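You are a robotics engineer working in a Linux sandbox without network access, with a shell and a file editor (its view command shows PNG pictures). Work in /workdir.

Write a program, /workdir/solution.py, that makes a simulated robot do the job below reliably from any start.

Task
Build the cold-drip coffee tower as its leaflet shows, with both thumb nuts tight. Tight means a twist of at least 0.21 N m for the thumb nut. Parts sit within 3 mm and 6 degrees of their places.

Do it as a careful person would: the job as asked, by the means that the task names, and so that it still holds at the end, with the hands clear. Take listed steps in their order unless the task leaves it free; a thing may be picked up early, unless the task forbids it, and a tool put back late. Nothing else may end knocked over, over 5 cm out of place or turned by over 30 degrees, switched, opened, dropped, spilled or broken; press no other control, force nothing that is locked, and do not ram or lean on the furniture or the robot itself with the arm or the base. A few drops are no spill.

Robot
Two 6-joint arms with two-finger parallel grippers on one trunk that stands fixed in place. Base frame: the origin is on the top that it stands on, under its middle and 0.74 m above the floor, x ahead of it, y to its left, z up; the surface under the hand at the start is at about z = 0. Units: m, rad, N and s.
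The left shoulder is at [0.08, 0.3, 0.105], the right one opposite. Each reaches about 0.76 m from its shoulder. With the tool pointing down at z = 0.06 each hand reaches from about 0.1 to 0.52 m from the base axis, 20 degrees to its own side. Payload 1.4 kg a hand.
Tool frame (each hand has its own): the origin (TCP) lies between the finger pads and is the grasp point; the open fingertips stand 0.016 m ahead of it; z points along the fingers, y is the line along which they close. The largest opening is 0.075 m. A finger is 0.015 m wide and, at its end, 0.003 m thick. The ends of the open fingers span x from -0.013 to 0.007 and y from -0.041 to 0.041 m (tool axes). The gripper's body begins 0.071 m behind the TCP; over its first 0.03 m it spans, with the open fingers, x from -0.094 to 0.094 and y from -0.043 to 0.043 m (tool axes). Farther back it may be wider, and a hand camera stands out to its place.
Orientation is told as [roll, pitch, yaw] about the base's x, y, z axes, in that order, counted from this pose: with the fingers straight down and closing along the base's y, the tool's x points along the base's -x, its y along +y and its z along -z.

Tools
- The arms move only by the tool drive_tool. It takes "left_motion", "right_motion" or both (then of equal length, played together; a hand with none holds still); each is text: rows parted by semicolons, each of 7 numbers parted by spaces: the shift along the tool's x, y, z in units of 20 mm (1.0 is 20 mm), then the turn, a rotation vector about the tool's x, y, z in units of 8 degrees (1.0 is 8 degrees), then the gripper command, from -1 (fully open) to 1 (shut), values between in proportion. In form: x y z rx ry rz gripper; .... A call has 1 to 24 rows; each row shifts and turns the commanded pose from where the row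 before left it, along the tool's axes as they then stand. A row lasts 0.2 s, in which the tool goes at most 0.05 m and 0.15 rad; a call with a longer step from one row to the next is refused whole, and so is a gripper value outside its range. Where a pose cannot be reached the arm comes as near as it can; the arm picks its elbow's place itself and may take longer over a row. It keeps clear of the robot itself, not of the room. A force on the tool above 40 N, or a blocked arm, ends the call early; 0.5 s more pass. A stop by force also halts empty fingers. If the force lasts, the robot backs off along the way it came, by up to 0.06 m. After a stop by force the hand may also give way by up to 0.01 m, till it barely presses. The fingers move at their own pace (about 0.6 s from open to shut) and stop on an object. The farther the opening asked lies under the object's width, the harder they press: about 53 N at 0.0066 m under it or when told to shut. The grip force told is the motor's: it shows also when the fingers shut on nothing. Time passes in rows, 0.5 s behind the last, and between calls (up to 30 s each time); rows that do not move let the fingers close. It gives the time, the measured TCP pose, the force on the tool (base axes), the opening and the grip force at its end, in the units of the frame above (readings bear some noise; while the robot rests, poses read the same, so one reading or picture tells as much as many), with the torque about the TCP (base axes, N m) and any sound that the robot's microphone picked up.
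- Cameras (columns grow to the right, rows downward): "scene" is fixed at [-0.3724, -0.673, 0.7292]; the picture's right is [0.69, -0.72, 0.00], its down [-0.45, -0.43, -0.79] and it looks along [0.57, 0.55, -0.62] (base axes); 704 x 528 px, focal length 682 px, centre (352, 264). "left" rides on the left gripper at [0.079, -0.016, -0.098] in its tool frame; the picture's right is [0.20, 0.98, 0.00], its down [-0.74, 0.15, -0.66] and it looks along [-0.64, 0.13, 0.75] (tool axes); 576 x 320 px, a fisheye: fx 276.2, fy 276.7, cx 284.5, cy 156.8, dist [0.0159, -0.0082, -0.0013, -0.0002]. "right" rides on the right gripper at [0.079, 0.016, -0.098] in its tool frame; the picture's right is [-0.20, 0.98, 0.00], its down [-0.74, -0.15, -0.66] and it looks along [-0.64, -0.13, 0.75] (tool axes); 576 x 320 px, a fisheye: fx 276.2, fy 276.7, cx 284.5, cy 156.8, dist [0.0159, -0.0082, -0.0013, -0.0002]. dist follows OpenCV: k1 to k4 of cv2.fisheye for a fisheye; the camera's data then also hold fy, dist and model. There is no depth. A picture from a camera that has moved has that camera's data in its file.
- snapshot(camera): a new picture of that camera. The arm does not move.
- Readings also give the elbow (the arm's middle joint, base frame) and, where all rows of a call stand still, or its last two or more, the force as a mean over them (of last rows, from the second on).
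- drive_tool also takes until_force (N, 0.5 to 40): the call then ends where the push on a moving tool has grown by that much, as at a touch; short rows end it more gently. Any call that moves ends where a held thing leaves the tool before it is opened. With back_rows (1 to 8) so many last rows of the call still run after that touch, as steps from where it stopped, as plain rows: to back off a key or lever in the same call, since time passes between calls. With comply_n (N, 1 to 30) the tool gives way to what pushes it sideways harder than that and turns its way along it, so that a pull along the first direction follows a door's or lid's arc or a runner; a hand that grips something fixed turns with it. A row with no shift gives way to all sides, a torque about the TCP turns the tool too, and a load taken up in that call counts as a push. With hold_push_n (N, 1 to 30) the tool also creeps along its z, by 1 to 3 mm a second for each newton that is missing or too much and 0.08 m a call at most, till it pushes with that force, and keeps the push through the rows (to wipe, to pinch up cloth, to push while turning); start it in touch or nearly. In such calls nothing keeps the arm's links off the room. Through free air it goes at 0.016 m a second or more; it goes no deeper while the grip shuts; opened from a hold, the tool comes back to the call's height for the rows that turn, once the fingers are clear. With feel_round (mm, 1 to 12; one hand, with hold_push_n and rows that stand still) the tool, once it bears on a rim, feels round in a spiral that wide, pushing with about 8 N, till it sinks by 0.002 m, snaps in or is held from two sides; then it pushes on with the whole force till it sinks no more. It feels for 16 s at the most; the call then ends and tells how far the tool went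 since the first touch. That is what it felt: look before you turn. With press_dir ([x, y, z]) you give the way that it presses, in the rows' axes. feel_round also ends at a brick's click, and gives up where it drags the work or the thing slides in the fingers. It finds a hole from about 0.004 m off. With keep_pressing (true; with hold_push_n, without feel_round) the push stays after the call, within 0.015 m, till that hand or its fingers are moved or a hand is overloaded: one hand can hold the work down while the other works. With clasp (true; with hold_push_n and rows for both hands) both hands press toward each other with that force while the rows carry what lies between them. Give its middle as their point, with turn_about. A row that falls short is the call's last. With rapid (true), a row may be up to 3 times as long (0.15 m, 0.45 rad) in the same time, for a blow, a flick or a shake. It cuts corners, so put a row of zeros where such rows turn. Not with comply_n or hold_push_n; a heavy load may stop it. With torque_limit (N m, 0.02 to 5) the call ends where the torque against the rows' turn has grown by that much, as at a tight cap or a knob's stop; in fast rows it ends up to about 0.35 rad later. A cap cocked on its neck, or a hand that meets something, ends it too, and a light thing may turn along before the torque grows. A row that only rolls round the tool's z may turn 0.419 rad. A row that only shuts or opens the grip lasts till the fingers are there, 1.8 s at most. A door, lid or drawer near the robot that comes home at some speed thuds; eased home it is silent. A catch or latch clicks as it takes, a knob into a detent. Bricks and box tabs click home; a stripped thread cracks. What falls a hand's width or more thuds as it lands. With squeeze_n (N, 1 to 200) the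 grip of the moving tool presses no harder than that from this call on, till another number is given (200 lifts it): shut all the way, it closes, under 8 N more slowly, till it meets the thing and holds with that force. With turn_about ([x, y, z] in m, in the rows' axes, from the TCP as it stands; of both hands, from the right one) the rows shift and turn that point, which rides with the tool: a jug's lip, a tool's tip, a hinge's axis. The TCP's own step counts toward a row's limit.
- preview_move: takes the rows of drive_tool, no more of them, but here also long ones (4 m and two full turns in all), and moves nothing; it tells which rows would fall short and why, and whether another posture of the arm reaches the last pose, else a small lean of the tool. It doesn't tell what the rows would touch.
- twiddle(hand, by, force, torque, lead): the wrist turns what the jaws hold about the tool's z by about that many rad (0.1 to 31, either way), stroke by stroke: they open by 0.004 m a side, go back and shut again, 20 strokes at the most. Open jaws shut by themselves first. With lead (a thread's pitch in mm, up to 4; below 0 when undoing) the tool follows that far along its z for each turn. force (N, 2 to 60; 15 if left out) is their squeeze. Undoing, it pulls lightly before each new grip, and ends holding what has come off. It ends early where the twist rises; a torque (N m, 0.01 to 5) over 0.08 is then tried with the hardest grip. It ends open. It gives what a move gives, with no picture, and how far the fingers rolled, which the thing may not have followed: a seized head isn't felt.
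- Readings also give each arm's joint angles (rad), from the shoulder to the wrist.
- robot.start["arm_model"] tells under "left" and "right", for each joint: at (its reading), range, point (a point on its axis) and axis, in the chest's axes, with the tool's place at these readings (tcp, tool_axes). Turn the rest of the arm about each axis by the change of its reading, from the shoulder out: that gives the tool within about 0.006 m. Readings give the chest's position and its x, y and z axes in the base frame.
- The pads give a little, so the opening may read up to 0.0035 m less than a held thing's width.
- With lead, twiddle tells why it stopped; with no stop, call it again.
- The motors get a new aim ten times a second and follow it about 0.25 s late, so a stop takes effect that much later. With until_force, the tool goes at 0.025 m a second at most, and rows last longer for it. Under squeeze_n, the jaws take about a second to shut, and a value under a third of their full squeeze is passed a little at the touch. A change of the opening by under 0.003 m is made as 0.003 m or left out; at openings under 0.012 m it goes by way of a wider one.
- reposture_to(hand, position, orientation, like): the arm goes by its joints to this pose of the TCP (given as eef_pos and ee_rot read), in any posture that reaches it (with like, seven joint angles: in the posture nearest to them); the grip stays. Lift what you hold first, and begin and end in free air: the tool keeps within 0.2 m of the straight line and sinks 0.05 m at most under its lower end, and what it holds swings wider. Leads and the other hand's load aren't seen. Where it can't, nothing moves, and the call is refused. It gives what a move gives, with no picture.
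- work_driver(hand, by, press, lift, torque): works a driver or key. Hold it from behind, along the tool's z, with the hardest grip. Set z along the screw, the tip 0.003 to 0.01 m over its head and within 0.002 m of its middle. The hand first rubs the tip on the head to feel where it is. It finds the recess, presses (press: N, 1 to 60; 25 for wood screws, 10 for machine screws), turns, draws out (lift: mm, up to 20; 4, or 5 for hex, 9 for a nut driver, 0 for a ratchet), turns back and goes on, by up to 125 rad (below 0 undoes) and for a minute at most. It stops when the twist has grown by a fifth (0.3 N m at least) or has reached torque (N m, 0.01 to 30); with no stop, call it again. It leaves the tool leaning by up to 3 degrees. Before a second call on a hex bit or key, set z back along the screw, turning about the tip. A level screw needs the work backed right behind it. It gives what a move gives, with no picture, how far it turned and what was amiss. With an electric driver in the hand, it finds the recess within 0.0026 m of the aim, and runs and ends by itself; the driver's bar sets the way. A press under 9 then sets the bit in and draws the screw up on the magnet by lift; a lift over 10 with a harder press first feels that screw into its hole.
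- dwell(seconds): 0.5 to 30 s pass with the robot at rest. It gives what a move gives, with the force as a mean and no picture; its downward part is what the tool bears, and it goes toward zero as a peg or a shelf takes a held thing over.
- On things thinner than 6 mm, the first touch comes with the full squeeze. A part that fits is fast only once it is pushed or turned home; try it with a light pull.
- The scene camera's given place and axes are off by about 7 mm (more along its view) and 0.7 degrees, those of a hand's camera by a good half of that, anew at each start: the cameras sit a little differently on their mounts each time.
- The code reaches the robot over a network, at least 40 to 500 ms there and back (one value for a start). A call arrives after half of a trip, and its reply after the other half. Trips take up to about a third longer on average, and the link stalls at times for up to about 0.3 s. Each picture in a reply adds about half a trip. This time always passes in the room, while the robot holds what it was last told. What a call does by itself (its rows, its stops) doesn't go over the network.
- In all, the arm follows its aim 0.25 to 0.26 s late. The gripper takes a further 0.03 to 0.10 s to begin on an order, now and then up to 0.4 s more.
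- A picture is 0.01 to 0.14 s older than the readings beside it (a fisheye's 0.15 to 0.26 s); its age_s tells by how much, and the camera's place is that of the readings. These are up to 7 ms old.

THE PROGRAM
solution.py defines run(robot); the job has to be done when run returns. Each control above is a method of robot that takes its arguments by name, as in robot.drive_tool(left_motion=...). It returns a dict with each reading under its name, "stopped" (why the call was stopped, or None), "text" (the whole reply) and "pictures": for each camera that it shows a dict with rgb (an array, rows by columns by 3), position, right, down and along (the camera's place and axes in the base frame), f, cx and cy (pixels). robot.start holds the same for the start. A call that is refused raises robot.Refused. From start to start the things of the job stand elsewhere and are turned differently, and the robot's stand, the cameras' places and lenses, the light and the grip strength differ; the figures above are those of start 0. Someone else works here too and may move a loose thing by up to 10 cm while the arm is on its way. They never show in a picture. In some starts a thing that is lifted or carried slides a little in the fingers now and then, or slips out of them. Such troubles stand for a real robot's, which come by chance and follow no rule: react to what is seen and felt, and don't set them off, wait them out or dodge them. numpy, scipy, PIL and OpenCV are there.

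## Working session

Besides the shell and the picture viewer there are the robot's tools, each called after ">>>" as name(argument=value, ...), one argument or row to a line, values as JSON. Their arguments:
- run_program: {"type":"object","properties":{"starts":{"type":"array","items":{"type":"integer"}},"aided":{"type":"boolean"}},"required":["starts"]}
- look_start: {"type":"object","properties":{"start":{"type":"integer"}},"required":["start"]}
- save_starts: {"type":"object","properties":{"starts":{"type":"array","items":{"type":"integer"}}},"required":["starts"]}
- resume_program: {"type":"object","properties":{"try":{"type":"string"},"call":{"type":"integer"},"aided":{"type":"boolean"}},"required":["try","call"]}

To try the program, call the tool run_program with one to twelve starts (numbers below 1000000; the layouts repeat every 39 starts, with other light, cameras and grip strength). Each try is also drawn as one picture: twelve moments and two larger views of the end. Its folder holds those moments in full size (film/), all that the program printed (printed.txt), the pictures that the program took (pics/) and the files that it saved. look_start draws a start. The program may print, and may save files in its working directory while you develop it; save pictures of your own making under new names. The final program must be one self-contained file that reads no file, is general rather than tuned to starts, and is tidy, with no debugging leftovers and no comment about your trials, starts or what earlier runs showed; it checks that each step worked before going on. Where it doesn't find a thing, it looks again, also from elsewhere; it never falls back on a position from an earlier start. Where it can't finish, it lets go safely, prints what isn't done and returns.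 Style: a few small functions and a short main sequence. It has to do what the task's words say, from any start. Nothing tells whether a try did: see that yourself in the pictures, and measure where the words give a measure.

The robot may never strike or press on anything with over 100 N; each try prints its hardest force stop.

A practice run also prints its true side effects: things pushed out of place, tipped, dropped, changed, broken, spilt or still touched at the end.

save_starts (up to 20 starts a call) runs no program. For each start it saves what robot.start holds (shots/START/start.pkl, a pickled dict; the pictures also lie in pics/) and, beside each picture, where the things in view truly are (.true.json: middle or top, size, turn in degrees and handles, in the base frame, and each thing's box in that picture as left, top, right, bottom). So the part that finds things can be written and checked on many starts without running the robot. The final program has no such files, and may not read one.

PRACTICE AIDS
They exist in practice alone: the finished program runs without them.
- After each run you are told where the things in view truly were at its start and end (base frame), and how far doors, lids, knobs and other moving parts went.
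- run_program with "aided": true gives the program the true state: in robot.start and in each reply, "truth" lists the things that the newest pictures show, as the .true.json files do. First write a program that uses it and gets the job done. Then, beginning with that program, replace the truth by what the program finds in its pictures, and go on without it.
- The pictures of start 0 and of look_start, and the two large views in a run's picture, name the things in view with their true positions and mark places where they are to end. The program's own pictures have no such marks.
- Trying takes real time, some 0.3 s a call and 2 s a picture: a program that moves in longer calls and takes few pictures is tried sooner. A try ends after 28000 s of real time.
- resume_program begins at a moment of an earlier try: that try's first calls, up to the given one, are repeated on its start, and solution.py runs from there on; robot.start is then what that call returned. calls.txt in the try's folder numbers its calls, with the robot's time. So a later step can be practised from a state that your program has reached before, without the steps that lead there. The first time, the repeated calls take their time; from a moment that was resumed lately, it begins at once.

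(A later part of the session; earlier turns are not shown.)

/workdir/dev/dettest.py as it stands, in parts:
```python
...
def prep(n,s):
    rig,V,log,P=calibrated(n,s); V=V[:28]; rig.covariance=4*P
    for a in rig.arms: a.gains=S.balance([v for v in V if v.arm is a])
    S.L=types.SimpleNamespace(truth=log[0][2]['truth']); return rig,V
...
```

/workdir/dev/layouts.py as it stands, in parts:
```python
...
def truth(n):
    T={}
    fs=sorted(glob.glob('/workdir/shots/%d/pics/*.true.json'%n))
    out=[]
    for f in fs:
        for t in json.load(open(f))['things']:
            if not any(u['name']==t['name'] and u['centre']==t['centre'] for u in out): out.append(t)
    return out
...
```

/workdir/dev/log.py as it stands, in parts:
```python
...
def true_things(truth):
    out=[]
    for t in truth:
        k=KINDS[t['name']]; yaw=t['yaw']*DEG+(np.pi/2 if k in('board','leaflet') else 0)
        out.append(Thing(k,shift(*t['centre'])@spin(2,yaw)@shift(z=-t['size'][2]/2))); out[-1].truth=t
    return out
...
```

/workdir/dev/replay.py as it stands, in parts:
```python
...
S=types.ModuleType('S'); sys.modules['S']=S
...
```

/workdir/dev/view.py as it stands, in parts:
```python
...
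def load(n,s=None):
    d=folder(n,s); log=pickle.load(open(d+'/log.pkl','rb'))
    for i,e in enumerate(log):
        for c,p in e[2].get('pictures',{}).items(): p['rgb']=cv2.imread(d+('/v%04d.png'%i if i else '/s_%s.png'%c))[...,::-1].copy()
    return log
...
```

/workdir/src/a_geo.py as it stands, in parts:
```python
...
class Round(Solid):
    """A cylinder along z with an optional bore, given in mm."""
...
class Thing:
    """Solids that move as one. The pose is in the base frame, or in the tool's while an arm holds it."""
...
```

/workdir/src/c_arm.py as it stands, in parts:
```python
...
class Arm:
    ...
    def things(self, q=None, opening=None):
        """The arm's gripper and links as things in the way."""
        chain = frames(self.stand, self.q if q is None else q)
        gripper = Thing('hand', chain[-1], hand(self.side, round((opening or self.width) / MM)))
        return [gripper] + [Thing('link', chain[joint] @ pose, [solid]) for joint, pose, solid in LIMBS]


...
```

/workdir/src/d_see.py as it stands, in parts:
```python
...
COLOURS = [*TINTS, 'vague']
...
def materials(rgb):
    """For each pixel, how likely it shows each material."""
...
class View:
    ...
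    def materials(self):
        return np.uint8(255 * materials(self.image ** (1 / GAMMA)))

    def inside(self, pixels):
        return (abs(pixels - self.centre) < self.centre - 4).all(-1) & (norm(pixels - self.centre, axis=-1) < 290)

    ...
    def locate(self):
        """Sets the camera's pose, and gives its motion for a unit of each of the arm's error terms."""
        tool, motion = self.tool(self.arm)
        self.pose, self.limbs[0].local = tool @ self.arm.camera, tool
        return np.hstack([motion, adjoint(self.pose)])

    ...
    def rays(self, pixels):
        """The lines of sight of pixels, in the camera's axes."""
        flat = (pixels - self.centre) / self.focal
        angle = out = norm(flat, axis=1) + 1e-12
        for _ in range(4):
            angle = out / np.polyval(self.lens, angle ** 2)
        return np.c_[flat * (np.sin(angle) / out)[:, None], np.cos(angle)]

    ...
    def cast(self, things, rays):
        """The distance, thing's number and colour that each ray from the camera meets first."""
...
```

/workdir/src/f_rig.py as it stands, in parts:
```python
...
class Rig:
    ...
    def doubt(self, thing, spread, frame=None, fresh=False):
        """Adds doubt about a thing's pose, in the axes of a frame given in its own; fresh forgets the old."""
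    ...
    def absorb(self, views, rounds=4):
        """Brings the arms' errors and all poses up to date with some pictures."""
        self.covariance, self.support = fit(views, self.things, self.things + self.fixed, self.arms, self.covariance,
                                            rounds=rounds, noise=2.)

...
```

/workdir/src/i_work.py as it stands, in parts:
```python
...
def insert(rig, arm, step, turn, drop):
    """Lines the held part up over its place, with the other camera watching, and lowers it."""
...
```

```bash
cd /workdir; for f in dev/log.py dev/x3.py dev/x4.py dev/dettest.py dev/replay.py dev/fake.py dev/plantest.py dev/layouts.py dev/show.py dev/sub.py; do echo "### $f"; cat $f; done; ls runs/*; du -sh runs/*
```

```text
### dev/log.py


import pickle, time, traceback, json, os
class Logged:
    """dev only: logs every call and keeps the pictures"""
    def __init__(s,robot):
        s.robot=robot; s.start=robot.start; s.Refused=robot.Refused; s.truth=robot.start.get('truth'); s.t0=time.time()
        s.log=[('start',{},dict(robot.start,pictures={c:dict(p,rgb=None) for c,p in robot.start.get('pictures',{}).items()}),None)]; s.out=open('out.txt','w'); s.clock=0
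        for c,p in robot.start.get('pictures',{}).items(): cv2.imwrite('s_%s.png'%c,p['rgb'][...,::-1])
    def say(s,*a): print('[%d t=%.0f r=%.0f]'%(len(s.log)-1,s.clock,time.time()-s.t0),*a,file=s.out,flush=True)
    def __getattr__(s,name):
        def call(**k):
            r=getattr(s.robot,name)(**k); s.truth=r.get('truth',s.truth); s.clock=r.get('clock',s.clock)
            for c,p in r.get('pictures',{}).items(): cv2.imwrite('v%04d.png'%len(s.log),p['rgb'][...,::-1])
            s.log.append((name,k,dict(r,pictures={c:dict(p,rgb=None) for c,p in r.get('pictures',{}).items()}),None))
            ex=[l for l in r['text'].split('\n') if l and not l.startswith(('left_','right_','chest','clock','taken','left joints allow','right joints allow','head pan'))]
            if ex: s.say('   #',name,ex)
            return r
        return call
    def save(s): pickle.dump(s.log,open('log.pkl','wb'))
KINDS={'tower base':'base','coffee carafe':'carafe','spacer tube':'tube','tower shelf':'shelf','grounds cylinder':'grounds','coffee strainer':'strainer','water flask':'flask','flask lid':'lid','thumb nut':'nut','blue work board':'board','coffee tower leaflet':'leaflet'}
def true_things(truth):
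    out=[]
    for t in truth:
        k=KINDS[t['name']]; yaw=t['yaw']*DEG+(np.pi/2 if k in('board','leaflet') else 0)
        out.append(Thing(k,shift(*t['centre'])@spin(2,yaw)@shift(z=-t['size'][2]/2))); out[-1].truth=t
    return out
def run(robot):
    global say, L
    np.set_printoptions(precision=4,suppress=True,linewidth=200)
    L=Logged(robot); say=L.say
    try: main(L)
    except Exception: say(traceback.format_exc())
    L.save()
def tdiff(t):
    "estimate less truth"
    T=[u for u in (L.truth or []) if KINDS[u['name']]==t.kind]
    if not T or t.kind in('board','leaflet'): return ''
    c=carry(t.pose,np.array([[0,0,(t.points[:,2].max())/2]]))[0]; u=min(T,key=lambda u:norm(c-u['centre']))
    return 'err%s tilt %.1f/%s'%(((c-u['centre'])/MM).round(1),np.degrees(np.arccos(min(1,t.pose[2,2]))),u['tilt'])+(' yaw %.1f/%s'%(np.degrees(np.arctan2(t.pose[1,0],t.pose[0,0])),u['yaw']) if t.kind in('base','shelf','nut') else '')
def mmdeg(p): return (step_of(p)/np.repeat([MM,DEG],3)).round(1).tolist()
FOCUS=[None]
def trace():
    G=globals()
    def wrap(owner,name,after,before=None):
        f=getattr(owner,name) if owner else G[name]
        def g(*a,**k):
            n=len(L.log)
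            if before: before(*a,**k)
            r=f(*a,**k)
            if after: after(r,len(L.log)-n,*a,**k)
            return r
        setattr(owner,name,g) if owner else G.__setitem__(name,g)
    def looked(r,n,rig,*arms):
        t=FOCUS[0]; b=rig.one('base'); s=lambda t:'%d/%.2f'%rig.support.get(t,(0,0))
        if t is None: return
        rel=inv(b.pose)@t.pose; near=t.holder is not None and abs(rel[1,3])<.02 and abs(rel[0,3])<.1
        say('  look',''.join(a.name[0] for a in arms),t.kind,s(t),tdiff(t),*(('| at',(rel[:3,3]/MM).round(1),'lean',(rel[:2,2]/DEG).round(1),'yaw %.1f'%np.degrees(np.arctan(rel[1,0]/rel[0,0])) if t.kind=='shelf' else '','| base',s(b),tdiff(b)) if near else ()))
    wrap(Rig,'look',looked)
    wrap(Rig,'creep',lambda r,n,rig,arm,goal,pts,tol:say('  creep',n,'miss',((carry(arm.pose@inv(goal),np.array(pts))-pts)/MM).round(1).tolist()))
    wrap(Rig,'slide',lambda r,n,rig,arm,goal,**k:say('  slide miss',((arm.pose-goal)[:3,3]/MM).round(1),'F',L.log[-1][2][arm.name+'_force']))
    wrap(Rig,'grip',lambda r,n,rig,arm,o,**k:say('  grip %.1f -> %.1f'%(o/MM,arm.width/MM),L.log[-1][2][arm.name+'_grasp_force']))
    wrap(None,'take',lambda r,n,rig,g:say('  held off plan',mmdeg(g.thing.local@g.pose)),lambda rig,g:(FOCUS.__setitem__(0,g.thing),say('TAKE',g.thing.kind,g.arm.name,'cost %.1f'%g.cost,'at',g.pose[:3,3]/MM,'t %.0f'%np.degrees(np.arccos(-g.pose[2,2])))))
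    wrap(None,'insert',None,lambda rig,arm,step,turn,drop,*a:say(' INSERT',step,'drop',drop))
def checkpoint(rig,tag):
    th=rig.things; ref=lambda h:None if h is None else h.name if h in rig.arms else th.index(h)
    pickle.dump(dict(call=len(L.log)-1,cov=rig.covariance,things=[(t.kind,t.local,ref(t.holder),{k:v for k,v in vars(t).items() if k not in('kind','local','holder','solids','points','middle')}) for t in th],
        arms=[{k:(th.index(v) if k=='held' and v else v) for k,v in vars(a).items()} for a in rig.arms]),open('ck_%s.pkl'%tag,'wb')); say('CHECKPOINT',tag)
    L.save()
def restore(robot,d):
    rig=Rig.__new__(Rig); rig.arms=[]
    for v in d['arms']: a=Arm.__new__(Arm); vars(a).update(v); rig.arms.append(a)
    real=globals()['Arm']; it=iter(rig.arms); globals()['Arm']=lambda *a:next(it); Rig.__init__(rig,robot); globals()['Arm']=real
    rig.covariance=d['cov']; rig.things=[Thing(k,p) for k,p,_,_ in d['things']]
    for t,(_,_,h,x) in zip(rig.things,d['things']): t.holder=None if h is None else rig.arms[h=='right'] if isinstance(h,str) else rig.things[h]; vars(t).update(x)
    for a in rig.arms: a.held=None if a.held is None else rig.things[a.held]
    return rig
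def aided_start(robot):
    rig=Rig(robot); views=rig.survey(); rig.covariance=4*calibrate(rig.arms,views)
    for a in rig.arms: a.gains=balance([v for v in views if v.arm is a])
    for t in true_things(robot.start['truth']):
        if t.kind=='board': t.local[2,3]=0
        rig.doubt(t,(2,2,.2,.1,.1,2))
    rig.absorb(views,5); say('; '.join('%s %s'%(t.kind,tdiff(t)) for t in rig.things))
    for a in rig.arms: park(rig,a)
    return rig
### dev/x3.py
def main(robot):
    trace(); rig=aided_start(robot)
    for i,step in enumerate(STEPS[:9]):
        checkpoint(rig,i); mount(rig,step)
    checkpoint(rig,9)
### dev/x4.py
def longest(good):
    """The start and length of the longest unbroken run in a cycle."""
    lengths = [np.argmin(np.r_[np.roll(good, -i), False]) for i in range(len(good))]
    return np.argmax(lengths), np.max(lengths)
CLOCK = spin(2, -np.arange(0, 360, 5) * DEG)
def sweeps(rig, arm, place, poses, nut=None):
    tools = place @ CLOCK @ poses[:, None]
    ease = tighter(lone_space(rig, arm, .0276, .042, skip=nut), tools, np.full(tools.shape[:-2], 9.))
    return [longest(each > .5) for each in ease]
def state(rig, arm, tag):
    r = [e[2] for e in L.log if 'left_force' in e[2]][-1]; T = L.truth or []
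    n = min([t for t in T if t['name'] == 'thumb nut'], key=lambda t: -t['centre'][2], default=None); b = [t for t in T if t['name'] == 'tower base']
    say(tag, 'w %.1f' % (arm.width / MM), r[arm.name + '_grasp_force'], 'F', r[arm.name + '_force'], 'M', r[arm.name + '_wrist_torque'], 'lead', ((arm.aim - arm.reading) * 1e3).round().tolist(),
        '| nut', n and (n['centre'], n['yaw'], n['tilt']), 'base', b and (b[0]['centre'], b[0]['yaw'], b[0]['tilt']))
def nut_on(rig, step, strokes):
    g = choose_grasp(rig, [t for t in rig.things if t.kind == 'nut' and not t.holder], step); take(rig, g); arm, nut, base = g.arm, g.thing, rig.one('base')
    (i, n), = sweeps(rig, arm, seat(rig, step), inv(nut.local)[None]); say('first sweep', n * 5)
    insert(rig, arm, step, CLOCK[i], 0.); state(rig, arm, 'set')
    def stroke(start, angle, pitch, **k):
        a = np.linspace(0, angle, 40)
        rig.follow(arm, solve(arm.stand, start @ shift(z=-pitch * a / 2 / np.pi) @ spin(2, -a) @ inv(start) @ arm.pose), free=False, **k)
    here = lambda: base.pose @ shift(step.x * MM, 0, (inv(base.pose) @ nut.pose)[2, 3])
    stroke(here(), (n - 1) * 5 * DEG, .003, pace=.7); rig.doubt(nut, SLIPPED, inv(nut.local)); rig.doubt(base, JOGGED); rig.look(*rig.arms); state(rig, arm, 'turned')
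    pose = here(); rig.grip(arm, .042); arm.held, nut.holder, nut.local = None, base, inv(base.pose) @ pose; rig.doubt(nut, (.3, .3, 1, 1, 1, .5), fresh=True); rig.doubt(base, JOGGED); rig.look(*rig.arms); state(rig, arm, 'let go')
    checkpoint(rig, 'n%d' % step.x)
    poses = np.array([shift(z=.0115) @ pointing(0, t * DEG) @ shift(MM, 0, -.01) for t in range(30, 75, 5)])
    runs = sweeps(rig, arm, here(), poses, nut); say('sweeps', [5 * int(r[1]) for r in runs]); j = np.argmax([r[1] for r in runs]); i, n = runs[j]
    for k in range(strokes):
        goal = lambda: here() @ CLOCK[i] @ poses[j]
        rig.slide(arm, goal(), pace=1.2)
        rig.look(arm); rig.creep(arm, goal(), [goal()[:3, 3]], .001)
        rig.grip(arm, 0, squeeze_n=15); state(rig, arm, 'shut %d' % k)
        stroke(here(), (n - 1) * 5 * DEG, .00125); 
        rig.doubt(nut, (.05, .05, .7, .1, .1, .1)); rig.doubt(base, JOGGED); rig.look(arm); state(rig, arm, 'turned %d' % k)
        rig.grip(arm, .042); rig.doubt(base, JOGGED)
def main(robot):
    trace(); rig = aided_start(robot); nut_on(rig, Step('nut', -75, 216.5, 219, 0, None), 10)
### dev/dettest.py
import sys; sys.path.insert(0,'/workdir/dev')
from replay import *
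def prep(n,s):
    rig,V,log,P=calibrated(n,s); V=V[:28]; rig.covariance=4*P
    for a in rig.arms: a.gains=S.balance([v for v in V if v.arm is a])
    S.L=types.SimpleNamespace(truth=log[0][2]['truth']); return rig,V
if __name__=='__main__':
  for a in sys.argv[1:]:
    rig,V=prep(*map(int,a.split(':')))
    for kinds,cell in ((('board',),.008),(('leaflet','base'),.008),(('shelf','carafe','flask','grounds','strainer','lid','tube','nut'),.004)):
        t0=time.time(); votes=S.Votes(V,rig.things[1:]+rig.fixed[1:],cell); print('votes %.0f'%(time.time()-t0))
        for k in kinds:
            out=[]; t0=time.time(); T=[u for u in S.L.truth if S.KINDS[u['name']]==k]
            G=[(c,p,j) for j,att in enumerate(S.ATTITUDES[:1 if k in S.FIXTURES else 2 if k=='base' else 4]) for c,p in S.guesses(votes,k,*att,rig.rng)]; G.sort(key=lambda g:g[0]); t1=time.time()
            for c,p,j in G:
                if c>G[0][0]+.25: break
                t=S.Thing(k,p); vs=S.showing(V,t); sc=rig.things+rig.fixed; sup=S.settle(vs,t,sc,(3,3,3,5,5,5) if k not in S.FIXTURES else (8,8,1,.1,.1,1));  u=min(T,key=lambda u:S.norm(t.centre-u['centre']))
                out.append((j,c,sup,S.explained(vs,t,sc)*1e6,S.norm(t.centre-u['centre'])*1e3,np.degrees(np.arccos(t.pose[2,2]))-u['tilt'],t))
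            out.sort(key=lambda o:-o[2]*o[3])
            print('%-8s %.0f %.0f n%d'%(k,t1-t0,time.time()-t1,len(out)),' | '.join('%d %.2f %.2f %d e%d t%d'%o[:6] for o in out[:6]))
            if k in ('board','leaflet','base') and out:
                t=out[0][-1]
                if k=='board':
                    t.local=S.shift(*t.local[:2,3])@S.spin(2,np.arctan2(t.local[1,0],t.local[0,0])); rig.doubt(t,(10,10,.1,.01,.01,1)); rig.absorb(V,6); [v.locate() for v in V]; print(t.centre-T[0]['centre'],rig.support[t])
                else: rig.doubt(t,[1]*6)
### dev/replay.py
import sys,types,glob,pickle,numpy as np,cv2,time
sys.path.insert(0,'/workdir/dev')
from view import load,sheet,folder
np.set_printoptions(precision=4,suppress=True,linewidth=200)
S=types.ModuleType('S'); sys.modules['S']=S
for f in sorted(glob.glob('/workdir/src/[a-z]_*.py'))+['/workdir/dev/log.py']: exec(compile(open(f).read(),f,'exec'),S.__dict__)
S.say=print
def replay(n,s=None,upto=None):
    d=folder(n,s); log=load(n,s) if n>8 else None
    if log is None:
        log=load(n,s); log[0][2]['pictures']=pickle.load(open('/workdir/shots/%s/start.pkl'%d.split('start')[-1],'rb'))['pictures']
    rig=S.Rig(types.SimpleNamespace(start=log[0][2])); T={a:S.frames(a.plan,a.aim)[-1] for a in rig.arms}; views=[]
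    for i,(name,k,r,_) in enumerate(log[1:upto],1):
        if name=='snapshot':
            if k['camera']=='scene': continue
            a=rig.arms[k['camera']=='right']; v=S.View(a,r['pictures'][a.name],rig.arms); v.i=i; v.truth=r.get('truth'); views.append(v)
        elif 'left_eef_pos' in r:
            for a in rig.arms:
                if name=='drive_tool' and a.name+'_motion' in k:
                    for row in k[a.name+'_motion'].split(';'): T[a]=T[a]@S.nudge(np.array(row.split()[:6],float)*np.repeat([.02,8*S.DEG],3))
                    a.aim=S.solve(a.plan,T[a])
                a.read(r)
    return rig,views,log
def calibrated(n,s):
    rig,views,log=replay(n,s,46); f='/tmp/cal_%d_%d.pkl'%(n,s)
    try: P,E,N=pickle.load(open(f,'rb'))
    except Exception:
        P=S.calibrate(rig.arms,views[:28]); E=[a.errors for a in rig.arms]; N=[v.noise for v in views]; pickle.dump((P,E,N),open(f,'wb'))
    for a,e in zip(rig.arms,E): a.errors=e.copy(); a.correct()
    for v,e in zip(views,N): v.noise=e.copy(); v.locate()
    return rig,views,log,P
def side(v,pose,R=36,z0=-6,z1=86,k=6,grid=True):
    "picture rectified to the limb plane of an axis"
    eye=S.carry(S.inv(pose),v.pose[None,:3,3])[0]; r,z=np.meshgrid(np.arange(-R*k,R*k)/k*1e-3,np.arange(z1*k,z0*k,-1)/k*1e-3)
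    a=np.arctan2(eye[1],eye[0])+np.arccos(np.clip(r/np.hypot(*eye[:2]),-1,1))
    uv=v.pixels(S.carry(pose,np.stack([r*np.cos(a),r*np.sin(a),z],-1).reshape(-1,3))).reshape(*r.shape,2).astype('f')
    m=cv2.remap(v.rgb,uv[...,0],uv[...,1],cv2.INTER_CUBIC); m=(255*(m/255.)**.75).astype('u1')
    if grid:
        for zz in range(-(-z0//5)*5,z1,5):
            for rr in range(-R//5*5+5,R,5): cv2.circle(m,((rr+R)*k,(z1-zz)*k),1+(rr==0 or zz%10==0 and rr%10==0),(255,0,0),-1)
            if zz%10==0: cv2.putText(m,str(zz),(0,(z1-zz)*k+4),0,.4,(255,255,0))
    return m
def overlay(v,things,scene=None,k=2,crop=None,gam=.8):
    v.locate(); o=S.Outline(v,things,scene or things); o.search(4); m=cv2.resize((255*(v.rgb/255.)**gam).astype('u1'),None,fx=k,fy=k,interpolation=cv2.INTER_CUBIC)
    good=((o.strength*np.exp(-o.found**2)).sum(1)>.15)
    for p,g in zip(o.pixels,good): cv2.circle(m,tuple(((p+.5)*k*16-8).round().astype(int)),12,(0,255,0) if g else (255,0,0),-1,cv2.LINE_AA,4)
    if crop is not None:
        c=(v.pixels(np.array([crop[0]]))[0]*k).astype(int); r=crop[1]*k; m=np.pad(m,((r+900,r+900),(r+900,r+900),(0,0)))[c[1]+900:c[1]+900+2*r,c[0]+900:c[0]+900+2*r]
    return np.ascontiguousarray(m[::-1,::-1])
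def report(things):
    for t in things:
        if hasattr(t,'truth'):
            c=S.carry(t.pose,np.array([[0,0,t.truth['size'][2]/2]]))[0]; print('  %-8s err'%t.kind,((c-t.truth['centre'])*1e3).round(1),'tilt %.1f/%s'%(np.degrees(np.arccos(t.pose[2,2])),t.truth['tilt']),'yaw %.1f/%s'%(np.degrees(np.arctan2(t.pose[1,0],t.pose[0,0])),t.truth['yaw']) if t.kind in('base','shelf','board','leaflet') else '',getattr(t,'sup',''))
from scipy.linalg import block_diag
def free_views(n,s,iters=2,verbose=False):
    "camera poses from outlines alone, things held near their true places"
    rig,V,log,P=calibrated(n,s); T=[t for t in S.true_things(log[0][2]['truth']) if t.kind!='leaflet' and t.truth['tilt']<1]; sc=T+[S.Thing('table',np.eye(4))]+[S.Thing('x',t.local@S.shift(z=0),[S.Round('paper',55 if t.kind!='shelf' else 100,-20,80)]) for t in S.true_things(log[0][2]['truth']) if t.truth['tilt']>=1]
< truncated lines 216-238 >
...r/dev')
from plantest import *
from scipy.spatial.transform import Rotation
class Fake:
    class Refused(Exception): pass
    def __init__(s,start):
        s.start=dict(start); s.r={k:v for k,v in start.items() if k!='pictures'}; s.r['clock']=0; s.T={}; s.plan={h:S.shift(.06,.3*k,.105) for h,k in S.SIDES.items()}; s.width=lambda h:0
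        for h in s.plan:
            T=S.shift(*start[h+'_eef_pos']); T[:3,:3]=Rotation.from_euler('xyz',start[h+'_ee_rot']).as_matrix(); s.T[h]=T@S.DOWN
        s.q={h:S.solve(s.plan[h],s.T[h]) for h in s.T}; s.rng=np.random.default_rng(1)
    def drive_tool(s,**k):
        for h in s.T:
            if h+'_motion' not in k: continue
            rows=np.array([r.split() for r in k[h+'_motion'].split(';')],float); assert len(rows)<=24
            d=np.array([7,14,16,14,14,14])*1e-3*(1+.1*s.rng.normal(size=6))
            for r in rows:
                st=r[:6]*np.repeat([.02,8*S.DEG],3)
                assert S.norm(st[:3])<=.05 and S.norm(st[3:])<=.15,'ROW TOO LONG'
                s.T[h]=s.T[h]@S.nudge(st); a=S.solve(s.plan[h],s.T[h]); assert np.isfinite(a).all(); s.q[h]=np.clip(s.q[h],a-d,a+d)
            T=S.frames(s.plan[h],s.q[h])[-1]
            s.r[h+'_eef_pos']=T[:3,3].tolist(); s.r[h+'_ee_rot']=Rotation.from_matrix((T@S.DOWN)[:3,:3]).as_euler('xyz').tolist(); w=(1-rows[-1,6])/2*.075; s.r[h+'_gripper_width']=w if w>1e-4 else s.width(h)
        s.r['clock']+=.2*len(rows)+.8
        return dict(s.r,stopped=None,text='')
    def snapshot(s,camera): s.r['clock']+=.4; return dict(pictures={camera:s.start['pictures'][camera]},text='',stopped=None)
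def faked(n):
    import os; os.makedirs('/tmp/fk',exist_ok=True); os.chdir('/tmp/fk')
    rig=setup(n); F=Fake(rig.robot.start); S.L=rig.robot=S.Logged(F); S.say=S.L.say; S.cv2=types.SimpleNamespace(imwrite=lambda *a:0); S.fit=lambda v,t,s,a,c,**k:(c,{x:(200,.7) for x in t})
    take=S.take
    def tk(rig,g,*a): F.width=lambda h:g.width-.001; return take(rig,g,*a)
    S.take=tk; S.trace()
    for a in rig.arms: rig.follow(a,S.between(a.q,a.q-[0,0,.65,0,0,0])); rig.grip(a,.004)
    for a in rig.arms: S.park(rig,a)
    return rig
if __name__=='__main__':
    rig=faked(int(sys.argv[1]))
    for step in S.STEPS[:9]: S.mount(rig,step); print(step.kind,S.L.clock,time.time()-S.L.t0,len(S.L.log),flush=True)
### dev/plantest.py
import sys; sys.path.insert(0,'/workdir/dev')
from layouts import *
def setup(n):
    st=pickle.load(open('/workdir/shots/%d/start.pkl'%n,'rb')); rig=S.Rig(types.SimpleNamespace(start=st))
    for t in S.true_things(truth(n)):
        if t.kind=='board': t.local[2,3]=0
        if t.truth['tilt']>1 and t.kind!='board': t.local[2,3]=max(t.local[2,3],.01)
        rig.doubt(t,[1]*6)
    for a in rig.arms: a.errors[S.STAND][4]=-.016; a.correct()
    return rig
if __name__=='__main__':
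  for n in map(int,sys.argv[1:]):
    rig=setup(n); base=rig.one('base'); out=[]; t0=time.time()
    for step in S.STEPS:
        loose=[t for t in rig.things if t.kind==step.kind and not t.holder]; g=S.choose_grasp(rig,loose,step); t=g.thing or loose[0]; P=S.seat(rig,step)
        if g.cost<np.inf:
            c,d=S.put_costs(S.lone_space(rig,g.arm,S.spread(g.width)),P@S.turns(step.kind)@g.pose,P[:3,2],step)
            out.append('%s%s %.1f t%d%s%s'%(step.kind[:2],g.arm.name[0].upper(),g.cost,round(np.degrees(np.arctan2(-g.pose[2,0],-g.pose[2,2]))),' d%d'%(d[c.argmin()]*1e3) if d[c.argmin()] else '',' ring' if g.width<.017 else ''))
        else: out.append(step.kind[:2]+' XXXX')
        t.holder=base; t.local=S.inv(base.pose)@P@S.shift(z=-.011*(step.kind=='nut'))
    print(n,'%.0fs'%(time.time()-t0),' | '.join(out),flush=True)
### dev/layouts.py
import sys,json,glob; sys.path.insert(0,'/workdir/dev')
from replay import *
def truth(n):
    T={}
    fs=sorted(glob.glob('/workdir/shots/%d/pics/*.true.json'%n))
    out=[]
    for f in fs:
        for t in json.load(open(f))['things']:
            if not any(u['name']==t['name'] and u['centre']==t['centre'] for u in out): out.append(t)
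    return out
if __name__=='__main__':
    ims=[]
    for n in range(39):
        if n==30: continue
        m=np.full((215,400,3),235,'u1'); P=lambda x,y:(int(200-y*290),int(205-x*290))
        T=S.true_things(truth(n))
        for t in sorted(T,key=lambda t:t.kind!='board'):
            col={'board':(150,180,220),'base':(140,80,40),'carafe':(255,140,0),'tube':(0,0,0),'shelf':(190,120,70),'grounds':(0,180,180),'strainer':(120,120,120),'flask':(0,80,255),'lid':(120,0,0),'nut':(200,180,0),'leaflet':(255,255,255)}[t.kind]
            for s in t.solids[:3]:
                p=S.carry(t.pose,s.points); cv2.fillConvexPoly(m,cv2.convexHull(np.array([P(*q[:2]) for q in p])),col)
            if t.truth['tilt']>2 and t.kind!='leaflet': cv2.putText(m,str(int(t.truth['tilt'])),P(*t.truth['centre'][:2]),0,.45,(255,0,0),1)
        for y in(.3,-.3): cv2.circle(m,P(.06,y),6,(0,0,0),1)
        cv2.putText(m,'%d (%d)'%(n,len(T)),(3,16),0,.55,(0,0,0),2); ims.append(m)
    sheet(ims[:20],4,path='/tmp/a.png'); sheet(ims[20:],4,path='/tmp/b.png')
### dev/show.py
import sys,os; sys.path.insert(0,'/workdir/dev')
from view import *
# show.py cols scale run:start:call ...
ims=[];lab=[]
for a in sys.argv[3:]:
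    n,s,cs=a.split(':')
    for c in cs.split(','):
        m=cv2.imread(folder(int(n),int(s))+'/v%04d.png'%int(c))[::-1,::-1,::-1]; ims.append((255*(m/255.)**.8).astype('u1')); lab.append('%s:%s'%(s,c))
sheet(ims,int(sys.argv[1]),float(sys.argv[2]),labels=lab)
### dev/sub.py
def sub(f,a,b):
    f='/workdir/'+f; s=open(f).read(); assert s.count(a)==1,(f,a,s.count(a)); open(f,'w').write(s.replace(a,b))
runs/003_start0:
calls.txt
film.png
printed.txt
solution.py

runs/004_start0:
calls.txt
film.png
printed.txt
solution.py

runs/005_start0:
calls.txt
film.png
log.pkl
out.txt
printed.txt
solution.py

runs/006_start0:
calls.txt
film.png
out.txt
printed.txt
solution.py

runs/007_start35:
calls.txt
film
film.png
log.pkl
out.txt
pics
printed.txt
solution.py
v0003.png
v0004.png
v0006.png
v0007.png
v0009.png
v0010.png
v0012.png
v0013.png
v0015.png
v0016.png
v0018.png
v0019.png
v0021.png
v0022.png
v0024.png
v0025.png
v0027.png
v0028.png
v0030.png
v0031.png
v0033.png
v0034.png
v0036.png
v0037.png
v0039.png
v0040.png
v0042.png
v0043.png
v0045.png
v0048.png
v0050.png
v0052.png
v0054.png
v0056.png
v0058.png
v0060.png
v0062.png
v0064.png
v0066.png
v0068.png
v0070.png
v0072.png
v0074.png
v0076.png
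v0078.png
v0080.png
v0082.png
v0084.png
v0086.png
v0088.png
v0090.png
v0092.png

runs/008_start17:
calls.txt
film
film.png
log.pkl
out.txt
pics
printed.txt
solution.py
v0003.png
v0004.png
v0006.png
v0007.png
v0009.png
v0010.png
v0012.png
v0013.png
v0015.png
v0016.png
v0018.png
v0019.png
v0021.png
v0022.png
v0024.png
v0025.png
v0027.png
v0028.png
v0030.png
v0031.png
v0033.png
v0034.png
v0036.png
v0037.png
v0039.png
v0040.png
v0042.png
v0043.png

runs/008_start2:
calls.txt
film
film.png
log.pkl
out.txt
pics
printed.txt
solution.py
v0003.png
v0004.png
v0006.png
v0007.png
v0009.png
v0010.png
v0012.png
v0013.png
v0015.png
v0016.png
v0018.png
v0019.png
v0021.png
v0022.png
v0024.png
v0025.png
v0027.png
v0028.png
v0030.png
v0031.png
v0033.png
v0034.png
v0036.png
v0037.png
v0039.png
v0040.png
v0042.png
v0043.png

runs/008_start22:
calls.txt
film
film.png
log.pkl
out.txt
pics
printed.txt
solution.py
v0003.png
v0004.png
v0006.png
v0007.png
v0009.png
v0010.png
v0012.png
v0013.png
v0015.png
v0016.png
v0018.png
v0019.png
v0021.png
v0022.png
v0024.png
v0025.png
v0027.png
v0028.png
v0030.png
v0031.png
v0033.png
v0034.png
v0036.png
v0037.png
v0039.png
v0040.png
v0042.png
v0043.png

runs/008_start9:
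calls.txt
film
film.png
log.pkl
out.txt
pics
printed.txt
solution.py
v0003.png
v0004.png
v0006.png
v0007.png
v0009.png
v0010.png
v0012.png
v0013.png
v0015.png
v0016.png
v0018.png
v0019.png
v0021.png
v0022.png
v0024.png
v0025.png
v0027.png
v0028.png
v0030.png
v0031.png
v0033.png
v0034.png
v0036.png
v0037.png
v0039.png
v0040.png
v0042.png
v0043.png

runs/009_start0:
calls.txt
film
film.png
log.pkl
out.txt
pics
printed.txt
s_left.png
s_right.png
s_scene.png
solution.py
v0003.png
v0004.png
v0006.png
v0007.png
v0009.png
v0010.png
v0012.png
v0013.png
v0015.png
v0016.png
v0018.png
v0019.png
v0021.png
v0022.png
v0025.png
v0026.png
v0028.png
v0029.png
v0031.png
v0032.png
v0034.png
v0035.png
v0037.png
v0038.png
v0040.png
v0041.png
v0043.png
v0044.png
v0050.png
v0053.png
v0056.png
v0064.png
v0069.png
v0072.png
v0075.png
v0085.png
v0090.png
v0092.png
v0097.png
v0106.png
v0111.png
v0114.png
v0118.png
v0128.png
v0132.png
v0134.png
v0138.png
v0147.png
v0151.png
v0153.png
v0156.png
v0165.png
v0168.png
v0174.png
v0178.png
v0187.png
v0189.png

runs/009_start35:
calls.txt
errors.pkl
film
film.png
log.pkl
out.txt
pics
printed.txt
s_left.png
s_right.png
s_scene.png
solution.py
v0003.png
v0004.png
v0006.png
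v0007.png
v0009.png
v0010.png
v0012.png
v0013.png
v0015.png
v0016.png
v0018.png
v0019.png
v0021.png
v0022.png
v0025.png
v0026.png
v0028.png
v0029.png
v0031.png
v0032.png
v0034.png
v0035.png
v0037.png
v0038.png
v0040.png
v0041.png
v0043.png
v0044.png
v0049.png
v0051.png
v0054.png
v0065.png
v0069.png
v0071.png
v0074.png
v0084.png
v0089.png
v0091.png
v0094.png
v0103.png
v0108.png
v0110.png
v0113.png
v0121.png
v0125.png
v0129.png
v0132.png
v0140.png
v0143.png
v0145.png
v0148.png
v0158.png
v0162.png
v0164.png
v0168.png
v0177.png
v0183.png
v0186.png
v0189.png
v0200.png
v0204.png
v0208.png
v0210.png
v0219.png

runs/010_start35:
calls.txt
film
film.png
log.pkl
out.txt
pics
prev.pkl
printed.txt
s_left.png
s_right.png
s_scene.png
solution.py

runs/011_start0:
calls.txt
film
film.png
log.pkl
out.txt
pics
printed.txt
s_left.png
s_right.png
s_scene.png
solution.py
v0003.png
v0004.png
v0006.png
v0007.png
v0009.png
v0010.png
v0012.png
v0013.png
v0015.png
v0016.png
v0018.png
v0019.png
v0021.png
v0022.png
v0025.png
v0026.png
v0028.png
v0029.png
v0031.png
v0032.png
v0034.png
v0035.png
v0037.png
v0038.png
v0040.png
v0041.png
v0043.png
v0044.png

runs/011_start12:
calls.txt
film
film.png
log.pkl
out.txt
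pics
printed.txt
s_left.png
s_right.png
s_scene.png
solution.py
v0003.png
v0004.png
v0006.png
v0007.png
v0009.png
v0010.png
v0012.png
v0013.png
v0015.png
v0016.png
v0018.png
v0019.png
v0021.png
v0022.png
v0025.png
v0026.png
v0028.png
v0029.png
v0031.png
v0032.png
v0034.png
v0035.png
v0037.png
v0038.png
v0040.png
v0041.png
v0043.png
v0044.png

runs/011_start35:
calls.txt
film
film.png
log.pkl
out.txt
pics
printed.txt
s_left.png
s_right.png
s_scene.png
solution.py
v0003.png
v0004.png
v0006.png
v0007.png
v0009.png
v0010.png
v0012.png
v0013.png
v0015.png
v0016.png
v0018.png
v0019.png
v0021.png
v0022.png
v0025.png
v0026.png
v0028.png
v0029.png
v0031.png
v0032.png
v0034.png
v0035.png
v0037.png
v0038.png
v0040.png
v0041.png
v0043.png
v0044.png

runs/012_start0:
calls.txt
ck_0.pkl
film
film.png
log.pkl
out.txt
pics
printed.txt
s_left.png
s_right.png
s_scene.png
solution.py
v0003.png
v0004.png
v0006.png
v0007.png
v0009.png
v0010.png
v0012.png
v0013.png
v0015.png
v0016.png
v0018.png
v0019.png
v0021.png
v0022.png
v0025.png
v0026.png
v0028.png
v0029.png
v0031.png
v0032.png
v0034.png
v0035.png
v0037.png
v0038.png
v0040.png
v0041.png
v0043.png
v0044.png
v0051.png
v0053.png
v0055.png
v0058.png
v0063.png
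v0064.png

runs/012_start35:
calls.txt
ck_0.pkl
ck_1.pkl
ck_2.pkl
ck_3.pkl
ck_4.pkl
ck_5.pkl
ck_6.pkl
ck_7.pkl
ck_8.pkl
ck_9.pkl
film
film.png
log.pkl
out.txt
pics
printed.txt
s_left.png
s_right.png
s_scene.png
solution.py
v0003.png
v0004.png
v0006.png
v0007.png
v0009.png
v0010.png
v0012.png
v0013.png
v0015.png
v0016.png
v0018.png
v0019.png
v0021.png
v0022.png
v0025.png
v0026.png
v0028.png
v0029.png
v0031.png
v0032.png
v0034.png
v0035.png
v0037.png
v0038.png
v0040.png
v0041.png
v0043.png
v0044.png
v0050.png
v0052.png
v0055.png
v0058.png
v0064.png
v0065.png
v0074.png
v0075.png
v0083.png
v0084.png
v0086.png
v0087.png
v0090.png
v0091.png
v0096.png
v0098.png
v0101.png
v0104.png
v0108.png
v0109.png
v0118.png
v0119.png
v0127.png
v0128.png
v0130.png
v0131.png
v0133.png
v0134.png
v0137.png
v0138.png
v0141.png
v0144.png
v0153.png
v0156.png
v0159.png
v0160.png
v0169.png
v0170.png
v0178.png
v0179.png
v0181.png
v0182.png
v0184.png
v0185.png
v0188.png
v0189.png
v0193.png
v0198.png
v0203.png
v0206.png
v0210.png
v0211.png
v0216.png
v0217.png
v0218.png
v0219.png
v0221.png
v0222.png
v0224.png
v0225.png
v0228.png
v0229.png
v0233.png
v0236.png
v0240.png
v0243.png
v0247.png
v0248.png
v0257.png
v0258.png
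v0266.png
v0267.png
v0269.png
v0270.png
v0272.png
v0273.png
v0276.png
v0277.png
v0281.png
v0283.png
v0290.png
v0293.png
v0296.png
v0297.png
v0300.png
v0301.png
v0309.png
v0310.png
v0312.png
v0313.png
v0315.png
v0316.png
v0319.png
v0320.png
v0324.png
v0326.png
v0332.png
v0335.png
v0338.png
v0339.png
v0342.png
v0343.png
v0351.png
v0352.png
v0354.png
v0355.png
v0357.png
v0358.png
v0361.png
v0362.png
v0365.png
v0367.png
v0369.png
v0372.png
v0376.png
v0377.png
v0381.png
v0382.png
v0390.png
v0391.png
v0393.png
v0394.png
v0396.png
v0397.png
v0400.png
v0401.png
v0404.png
v0406.png
v0409.png
v0412.png
v0416.png
v0417.png
v0422.png
v0423.png
v0424.png
v0425.png
v0427.png
v0428.png
v0430.png
v0431.png
v0434.png
v0435.png

runs/013_start12:
calls.txt
ck_n-75.pkl
film
film.png
log.pkl
out.txt
pics
printed.txt
s_left.png
s_right.png
s_scene.png
solution.py
v0003.png
v0004.png
v0006.png
v0007.png
v0009.png
v0010.png
v0012.png
v0013.png
v0015.png
v0016.png
v0018.png
v0019.png
v0021.png
v0022.png
v0025.png
v0026.png
v0028.png
v0029.png
v0031.png
v0032.png
v0034.png
v0035.png
v0037.png
v0038.png
v0040.png
v0041.png
v0043.png
v0044.png
v0051.png
v0053.png
v0056.png
v0059.png
v0062.png
v0063.png
v0067.png
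v0068.png
v0072.png
v0073.png
v0075.png
v0076.png
v0079.png
v0080.png
v0082.png
v0083.png
v0085.png
v0091.png
v0094.png
v0099.png
v0102.png
v0108.png
v0111.png
v0116.png
v0119.png
v0123.png
v0126.png
v0130.png
v0133.png
v0139.png
v0142.png
v0148.png
v0151.png
v0157.png
v0160.png
v0164.png

runs/013_start35:
calls.txt
film
film.png
log.pkl
out.txt
pics
printed.txt
s_left.png
s_right.png
s_scene.png
solution.py
v0003.png
v0004.png
v0006.png
v0007.png
v0009.png
v0010.png
v0012.png
v0013.png
v0015.png
v0016.png
v0018.png
v0019.png
v0021.png
v0022.png
v0025.png
v0026.png
v0028.png
v0029.png
v0031.png
v0032.png
v0034.png
v0035.png
v0037.png
v0038.png
v0040.png
v0041.png
v0043.png
v0044.png
v0051.png
v0053.png
v0056.png
v0059.png
1.4M	runs/003_start0
1.4M	runs/004_start0
3.9M	runs/005_start0
1.8M	runs/006_start0
35M	runs/007_start35
22M	runs/008_start17
21M	runs/008_start2
21M	runs/008_start22
23M	runs/008_start9
39M	runs/009_start0
42M	runs/009_start35
8.7M	runs/010_start35
24M	runs/011_start0
24M	runs/011_start12
23M	runs/011_start35
27M	runs/012_start0
102M	runs/012_start35
47M	runs/013_start12
25M	runs/013_start35
```

```bash
cd /workdir; grep -E "set |turned|let go|shut|sweep" runs/013_start12/out.txt | cut -c1-260; cat dev/x2.py | head -12; cat runs/013_start12/printed.txt | cut -c1-600 | tail -20
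```

```text
[59 t=102 r=223] first sweep 95
[76 t=126 r=292] set w 26.2 49.7 F [6.9, 4.3, 3.5] M [0.04, 0.23, 0.09] lead [9.0, -24.0, -5.0, -10.0, 13.0, 7.0] | nut ([0.3, 0.065, 0.23], -2.0, 0) base ([0.3, -0.01, 0.12], -90.0, 0)
[80 t=134 r=328] turned w 26.0 48.9 F [-0.9, -7.5, -6.4] M [-0.04, 0.03, 0.13] lead [12.0, 25.0, -29.0, 22.0, 15.0, 26.0] | nut ([0.3, 0.065, 0.23], -93.0, 0) base ([0.3, -0.01, 0.12], -90.0, 0)
[83 t=136 r=340] let go w 42.0 0.1 F [-1.1, -1.7, -1.1] M [0.04, -0.01, 0.0] lead [13.0, 25.0, -28.0, 20.0, 15.0, 25.0] | nut ([0.3, 0.065, 0.23], -93.0, 0) base ([0.3, -0.01, 0.12], -90.0, 0)
[83 t=136 r=340] sweeps [50, 85, 100, 85, 90, 95, 95, 95, 100]
[89 t=148 r=364] shut 0 w 26.0 13.9 F [-0.6, -0.5, 1.7] M [0.04, -0.01, 0.01] lead [-2.0, 20.0, -12.0, 9.0, 17.0, -4.0] | nut ([0.3, 0.065, 0.23], -93.0, 0) base ([0.3, -0.01, 0.12], -90.0, 0)
[91 t=153 r=389] turned 0 w 25.5 11.9 F [-0.5, -7.0, -7.3] M [0.01, -0.01, 0.09] lead [8.0, 23.0, -30.0, 19.0, 13.0, 27.0] | nut ([0.3, 0.065, 0.23], 170.0, 0) base ([0.3, -0.01, 0.12], -90.0, 0)
[97 t=165 r=417] shut 1 w 25.7 13.5 F [-5.4, -5.5, 0.5] M [0.16, -0.09, 0.04] lead [7.0, 12.0, 3.0, -8.0, 17.0, 16.0] | nut ([0.3, 0.065, 0.23], 170.0, 0) base ([0.3, -0.01, 0.12], -90.0, 0)
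[99 t=170 r=441] turned 1 w 25.5 12.6 F [-1.5, -8.0, -0.5] M [0.09, -0.02, 0.1] lead [10.0, 19.0, -15.0, 5.0, 10.0, 22.0] | nut ([0.3, 0.065, 0.229], 77.0, 0) base ([0.3, -0.01, 0.12], -90.0, 0)
[106 t=182 r=470] shut 2 w 26.0 13.6 F [-6.0, -4.0, 1.0] M [0.05, -0.11, 0.06] lead [-3.0, 18.0, -1.0, 1.0, 12.0, 9.0] | nut ([0.3, 0.065, 0.229], 77.0, 0) base ([0.3, -0.01, 0.12], -90.0, 0)
[108 t=187 r=494] turned 2 w 25.5 11.5 F [-1.6, -6.5, -0.3] M [-0.04, 0.03, 0.13] lead [8.0, 22.0, -23.0, 13.0, 9.0, 27.0] | nut ([0.299, 0.065, 0.229], -12.0, 0) base ([0.299, -0.01, 0.12], -90.0, 0)
[114 t=198 r=522] shut 3 w 26.0 11.4 F [-1.2, -0.6, 0.4] M [-0.04, -0.17, -0.06] lead [-1.0, 17.0, -4.0, 0.0, -15.0, 15.0] | nut ([0.299, 0.065, 0.229], -12.0, 0) base ([0.299, -0.01, 0.12], -90.0, 0)
[116 t=203 r=547] turned 3 w 25.5 15.0 F [-1.0, -7.4, 0.4] M [-0.07, 0.02, 0.1] lead [8.0, 25.0, -25.0, 17.0, 7.0, 25.0] | nut ([0.298, 0.065, 0.229], -102.0, 0) base ([0.299, -0.01, 0.12], -89.0, 0)
[121 t=213 r=573] shut 4 w 26.0 13.2 F [-1.3, -0.9, 0.2] M [-0.01, -0.04, -0.11] lead [1.0, 13.0, 6.0, -6.0, -14.0, -5.0] | nut ([0.298, 0.065, 0.229], -102.0, 0) base ([0.299, -0.01, 0.12], -89.0, 0)
[123 t=218 r=598] turned 4 w 25.5 11.8 F [-0.6, -6.5, -5.5] M [-0.05, -0.04, 0.09] lead [10.0, 21.0, -16.0, 12.0, 14.0, 26.0] | nut ([0.298, 0.065, 0.228], 168.0, 0) base ([0.299, -0.01, 0.12], -89.0, 0)
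[128 t=228 r=622] shut 5 w 26.2 9.8 F [-0.5, -0.3, 0.7] M [-0.06, -0.07, -0.09] lead [-2.0, 19.0, -3.0, 0.0, -17.0, -7.0] | nut ([0.298, 0.065, 0.228], 168.0, 0) base ([0.299, -0.01, 0.12], -89.0, 0)
[130 t=232 r=646] turned 5 w 25.5 13.0 F [-0.9, -7.0, -6.6] M [0.07, -0.05, 0.11] lead [9.0, 24.0, -23.0, 13.0, 10.0, 24.0] | nut ([0.298, 0.066, 0.228], 78.0, 0) base ([0.299, -0.009, 0.12], -89.0, 0)
[137 t=245 r=674] shut 6 w 26.0 13.7 F [0.2, 1.2, 1.1] M [-0.11, -0.05, -0.01] lead [-0.0, 8.0, 7.0, 1.0, -15.0, 14.0] | nut ([0.298, 0.066, 0.228], 79.0, 0) base ([0.299, -0.009, 0.12], -89.0, 0)
[139 t=250 r=696] turned 6 w 25.5 11.3 F [-0.5, -6.9, -6.7] M [-0.07, 0.01, 0.09] lead [10.0, 7.0, 6.0, -1.0, 8.0, 23.0] | nut ([0.297, 0.066, 0.228], -12.0, 0) base ([0.298, -0.009, 0.12], -89.0, 0)
[146 t=261 r=719] shut 7 w 26.0 12.1 F [-3.8, -2.3, 0.0] M [0.0, -0.11, -0.03] lead [-2.0, 18.0, -7.0, 3.0, -16.0, -5.0] | nut ([0.297, 0.066, 0.228], -12.0, 0) base ([0.298, -0.009, 0.12], -89.0, 0)
[148 t=266 r=742] turned 7 w 25.5 13.7 F [-0.1, -7.2, 0.1] M [-0.06, 0.02, 0.12] lead [10.0, 22.0, -13.0, 12.0, 5.0, 27.0] | nut ([0.296, 0.066, 0.228], -102.0, 0) base ([0.298, -0.009, 0.12], -89.0, 0)
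[155 t=278 r=768] shut 8 w 25.5 10.9 F [-3.6, -4.5, -0.8] M [0.09, -0.03, 0.06] lead [4.0, 20.0, -3.0, 3.0, 9.0, 14.0] | nut ([0.296, 0.066, 0.228], -98.0, 0) base ([0.298, -0.009, 0.12], -89.0, 0)
[157 t=283 r=792] turned 8 w 25.5 11.0 F [0.2, -8.2, -1.6] M [-0.06, 0.0, 0.11] lead [12.0, 23.0, -16.0, 9.0, 6.0, 25.0] | nut ([0.296, 0.066, 0.227], 168.0, 0) base ([0.298, -0.009, 0.12], -89.0, 0)
[162 t=293 r=816] shut 9 w 26.2 11.7 F [-4.9, -2.9, 0.6] M [-0.01, -0.07, -0.08] lead [-3.0, 14.0, 2.0, -3.0, -15.0, -7.0] | nut ([0.296, 0.066, 0.227], 168.0, 0) base ([0.298, -0.009, 0.12], -89.0, 0)
[164 t=298 r=839] turned 9 w 25.5 8.7 F [0.0, -6.1, 0.0] M [0.01, 0.04, 0.13] lead [13.0, 25.0, -23.0, 21.0, 9.0, 23.0] | nut ([0.296, 0.066, 0.227], 79.0, 0) base ([0.298, -0.009, 0.12], -89.0, 0)
def row(a,b): return ' '.join('%.6f'%v for v in [*(step_of(inv(a)@b)/np.repeat([.02,8*DEG],3)),-1])
def main(robot):
    rig=Rig(robot); l,r=rig.arms; rng=rig.rng; out=[]
    up={a:paced(between(a.q,a.q-[0,0,.65,0,0,0])) for a in rig.arms}; rig.drive({a:a.aims([*p,p[-1]]) for a,p in up.items()})
    def sample(lo,hi,n,tag):
        A=frames(l.plan,l.aim)[-1]; k=0
        while k<n:
            T=shift(*rng.uniform(lo,hi))@pointing(rng.uniform(-2.6,1.2),rng.uniform(-.7,1.3)); q=solve(l.plan,T)
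            if l.slack(q)<.05 or q[2]<.6: continue
            path=straight(l,A,T,.02)
            if l.slack(path).min()<.01: continue
            try: rep=robot.robot.preview_move(left_motion=row(A,T))
```

```bash
cd /workdir; cat dev/view.py | head -12; cat > dev/tints.py <<'E'
import sys; sys.path.insert(0,'/workdir/dev')
from dettest import *
acc={}
for a in sys.argv[1:]:
    rig,V=prep(*map(int,a.split(':'))); T=S.true_things(S.L.truth)
    for t in T:
        if t.kind=='board': t.local[2,3]=0
        if t.truth['tilt']<1 or t.kind=='board': rig.doubt(t,(2,2,.2,.1,.1,2))
    rig.absorb(V,4); px=np.mgrid[30:546:2,4:316:2].reshape(2,-1).T; out={}
    for v in V:
        v.locate(); sc=rig.things+rig.fixed+v.limbs+[S.Thing('x',t.local,[S.Round('vague',100 if t.kind in('shelf','base') else 60,-30,100)]) for t in T if t not in rig.things and t.kind!='leaflet']
        reach,own,col=v.cast(sc,v.rays(px)); lab=(own*20+col).reshape(258,156); ok=(S.ndimage.minimum_filter(lab,3)==S.ndimage.maximum_filter(lab,3)).ravel()&(own>=0)&(own<len(rig.things))&v.inside(px)
        im=v.image**.5
        for o,c in set(zip(own[ok],col[ok])):
            m=ok&(own==o)&(col==c); out.setdefault((rig.things[o].kind,S.COLOURS[c]),[]).append(im[px[m,1],px[m,0]])
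    acc[a]={k:np.vstack(x) for k,x in out.items()}; acc[a]={k:x[np.random.permutation(len(x))[:4000]] for k,x in acc[a].items()}
pickle.dump(acc,open('/tmp/tints.pkl','wb'))
E
time python3 dev/tints.py 8:2 8:9 8:17 8:22 11:35 11:0 11:12
cat > /tmp/t2.py <<'E'
import sys; sys.path.insert(0,'/workdir/dev')
from replay import *
acc=pickle.load(open('/tmp/tints.pkl','rb'))
def tint(x): r,g,b=np.log(x.T+8); return np.c_[r-b,g-(r+b)/2,(r+g+b)/3]
for k in sorted({k for d in acc.values() for k in d}):
    if k[1]=='vague': continue
    X=np.vstack([d[k] for d in acc.values() if k in d]); t=tint(X); q=np.percentile(t,[16,50,84],axis=0); m=S.materials(X).mean(0)
    print('%-18s'%(' '.join(k)),q[1].round(3),((q[2]-q[0])/2).round(3),' '.join('%s%d'%(n[:2],100*p) for n,p in zip(S.TINTS,m) if p>.04))
    if k[1]=='orange' or k==('board','table'): print('    ',[np.median(tint(d[k]),0).round(2).tolist() for d in acc.values() if k in d])
E
python3 /tmp/t2.py
```

```text
import pickle,sys,glob,numpy as np,cv2
def folder(n,s=None): return sorted(glob.glob('/workdir/runs/%03d_%s'%(n,'*' if s is None else 'start%d'%s)))[0]
def load(n,s=None):
    d=folder(n,s); log=pickle.load(open(d+'/log.pkl','rb'))
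    for i,e in enumerate(log):
        for c,p in e[2].get('pictures',{}).items(): p['rgb']=cv2.imread(d+('/v%04d.png'%i if i else '/s_%s.png'%c))[...,::-1].copy()
    return log
def shots(log):
    out=[];r=log[0][2]
    for i,e in enumerate(log):
        if 'left_eef_pos' in e[2]: r=e[2]
        if e[0]=='snapshot': c=e[1]['camera']; out.append(dict(i=i,cam=c,pic=e[2]['pictures'][c],r=r,truth=e[2].get('truth'),cmd=e[3]))
base brass         [1.103 0.306 4.175] [0.281 0.094 0.235] br78 or4
base wood          [ 0.49  -0.012  4.318] [0.092 0.01  0.141] wo96
board blue         [-0.396  0.033  4.905] [0.011 0.007 0.11 ] bl98
board table        [0.48  0.052 4.214] [0. 0. 0.] ta67 wo24
     [[0.47999998927116394, 0.05000000074505806, 4.210000038146973]]
carafe glass       [-0.145  0.073  5.105] [0.112 0.02  0.165] gl76 st4 pa16
carafe orange      [0.751 0.09  5.042] [0.087 0.015 0.197] ta11 or85
     [[0.699999988079071, 0.07999999821186066, 5.019999980926514], [0.7400000095367432, 0.09000000357627869, 5.150000095367432], [0.7699999809265137, 0.09000000357627869, 5.079999923706055], [0.7599999904632568, 0.07999999821186066, 4.820000171661377], [0.6200000047683716, 0.09000000357627869, 5.139999866485596], [0.7900000214576721, 0.09000000357627869, 4.980000019073486]]
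flask glass        [-0.123  0.091  5.189] [0.089 0.02  0.169] gl91
grounds glass      [-0.163  0.08   5.112] [0.051 0.018 0.178] gl94
leaflet paper      [0.085 0.021 5.379] [0.058 0.01  0.303] wo6 st7 pa78
lid brass          [1.273 0.355 4.458] [0.218 0.074 0.324] br79
lid wood           [ 0.542 -0.012  4.262] [0.072 0.013 0.113] wo97
nut brass          [1.222 0.355 4.448] [0.141 0.046 0.168] br90
shelf wood         [ 0.573 -0.01   4.46 ] [0.074 0.011 0.132] wo95
strainer steel     [0.007 0.013 4.354] [0.118 0.014 0.518] st48 da37 pa7
tube dark          [-0.061  0.003  3.855] [0.064 0.013 0.293] st25 da72
real	0m51.373s
user	1m37.345s
sys	0m1.037s
```

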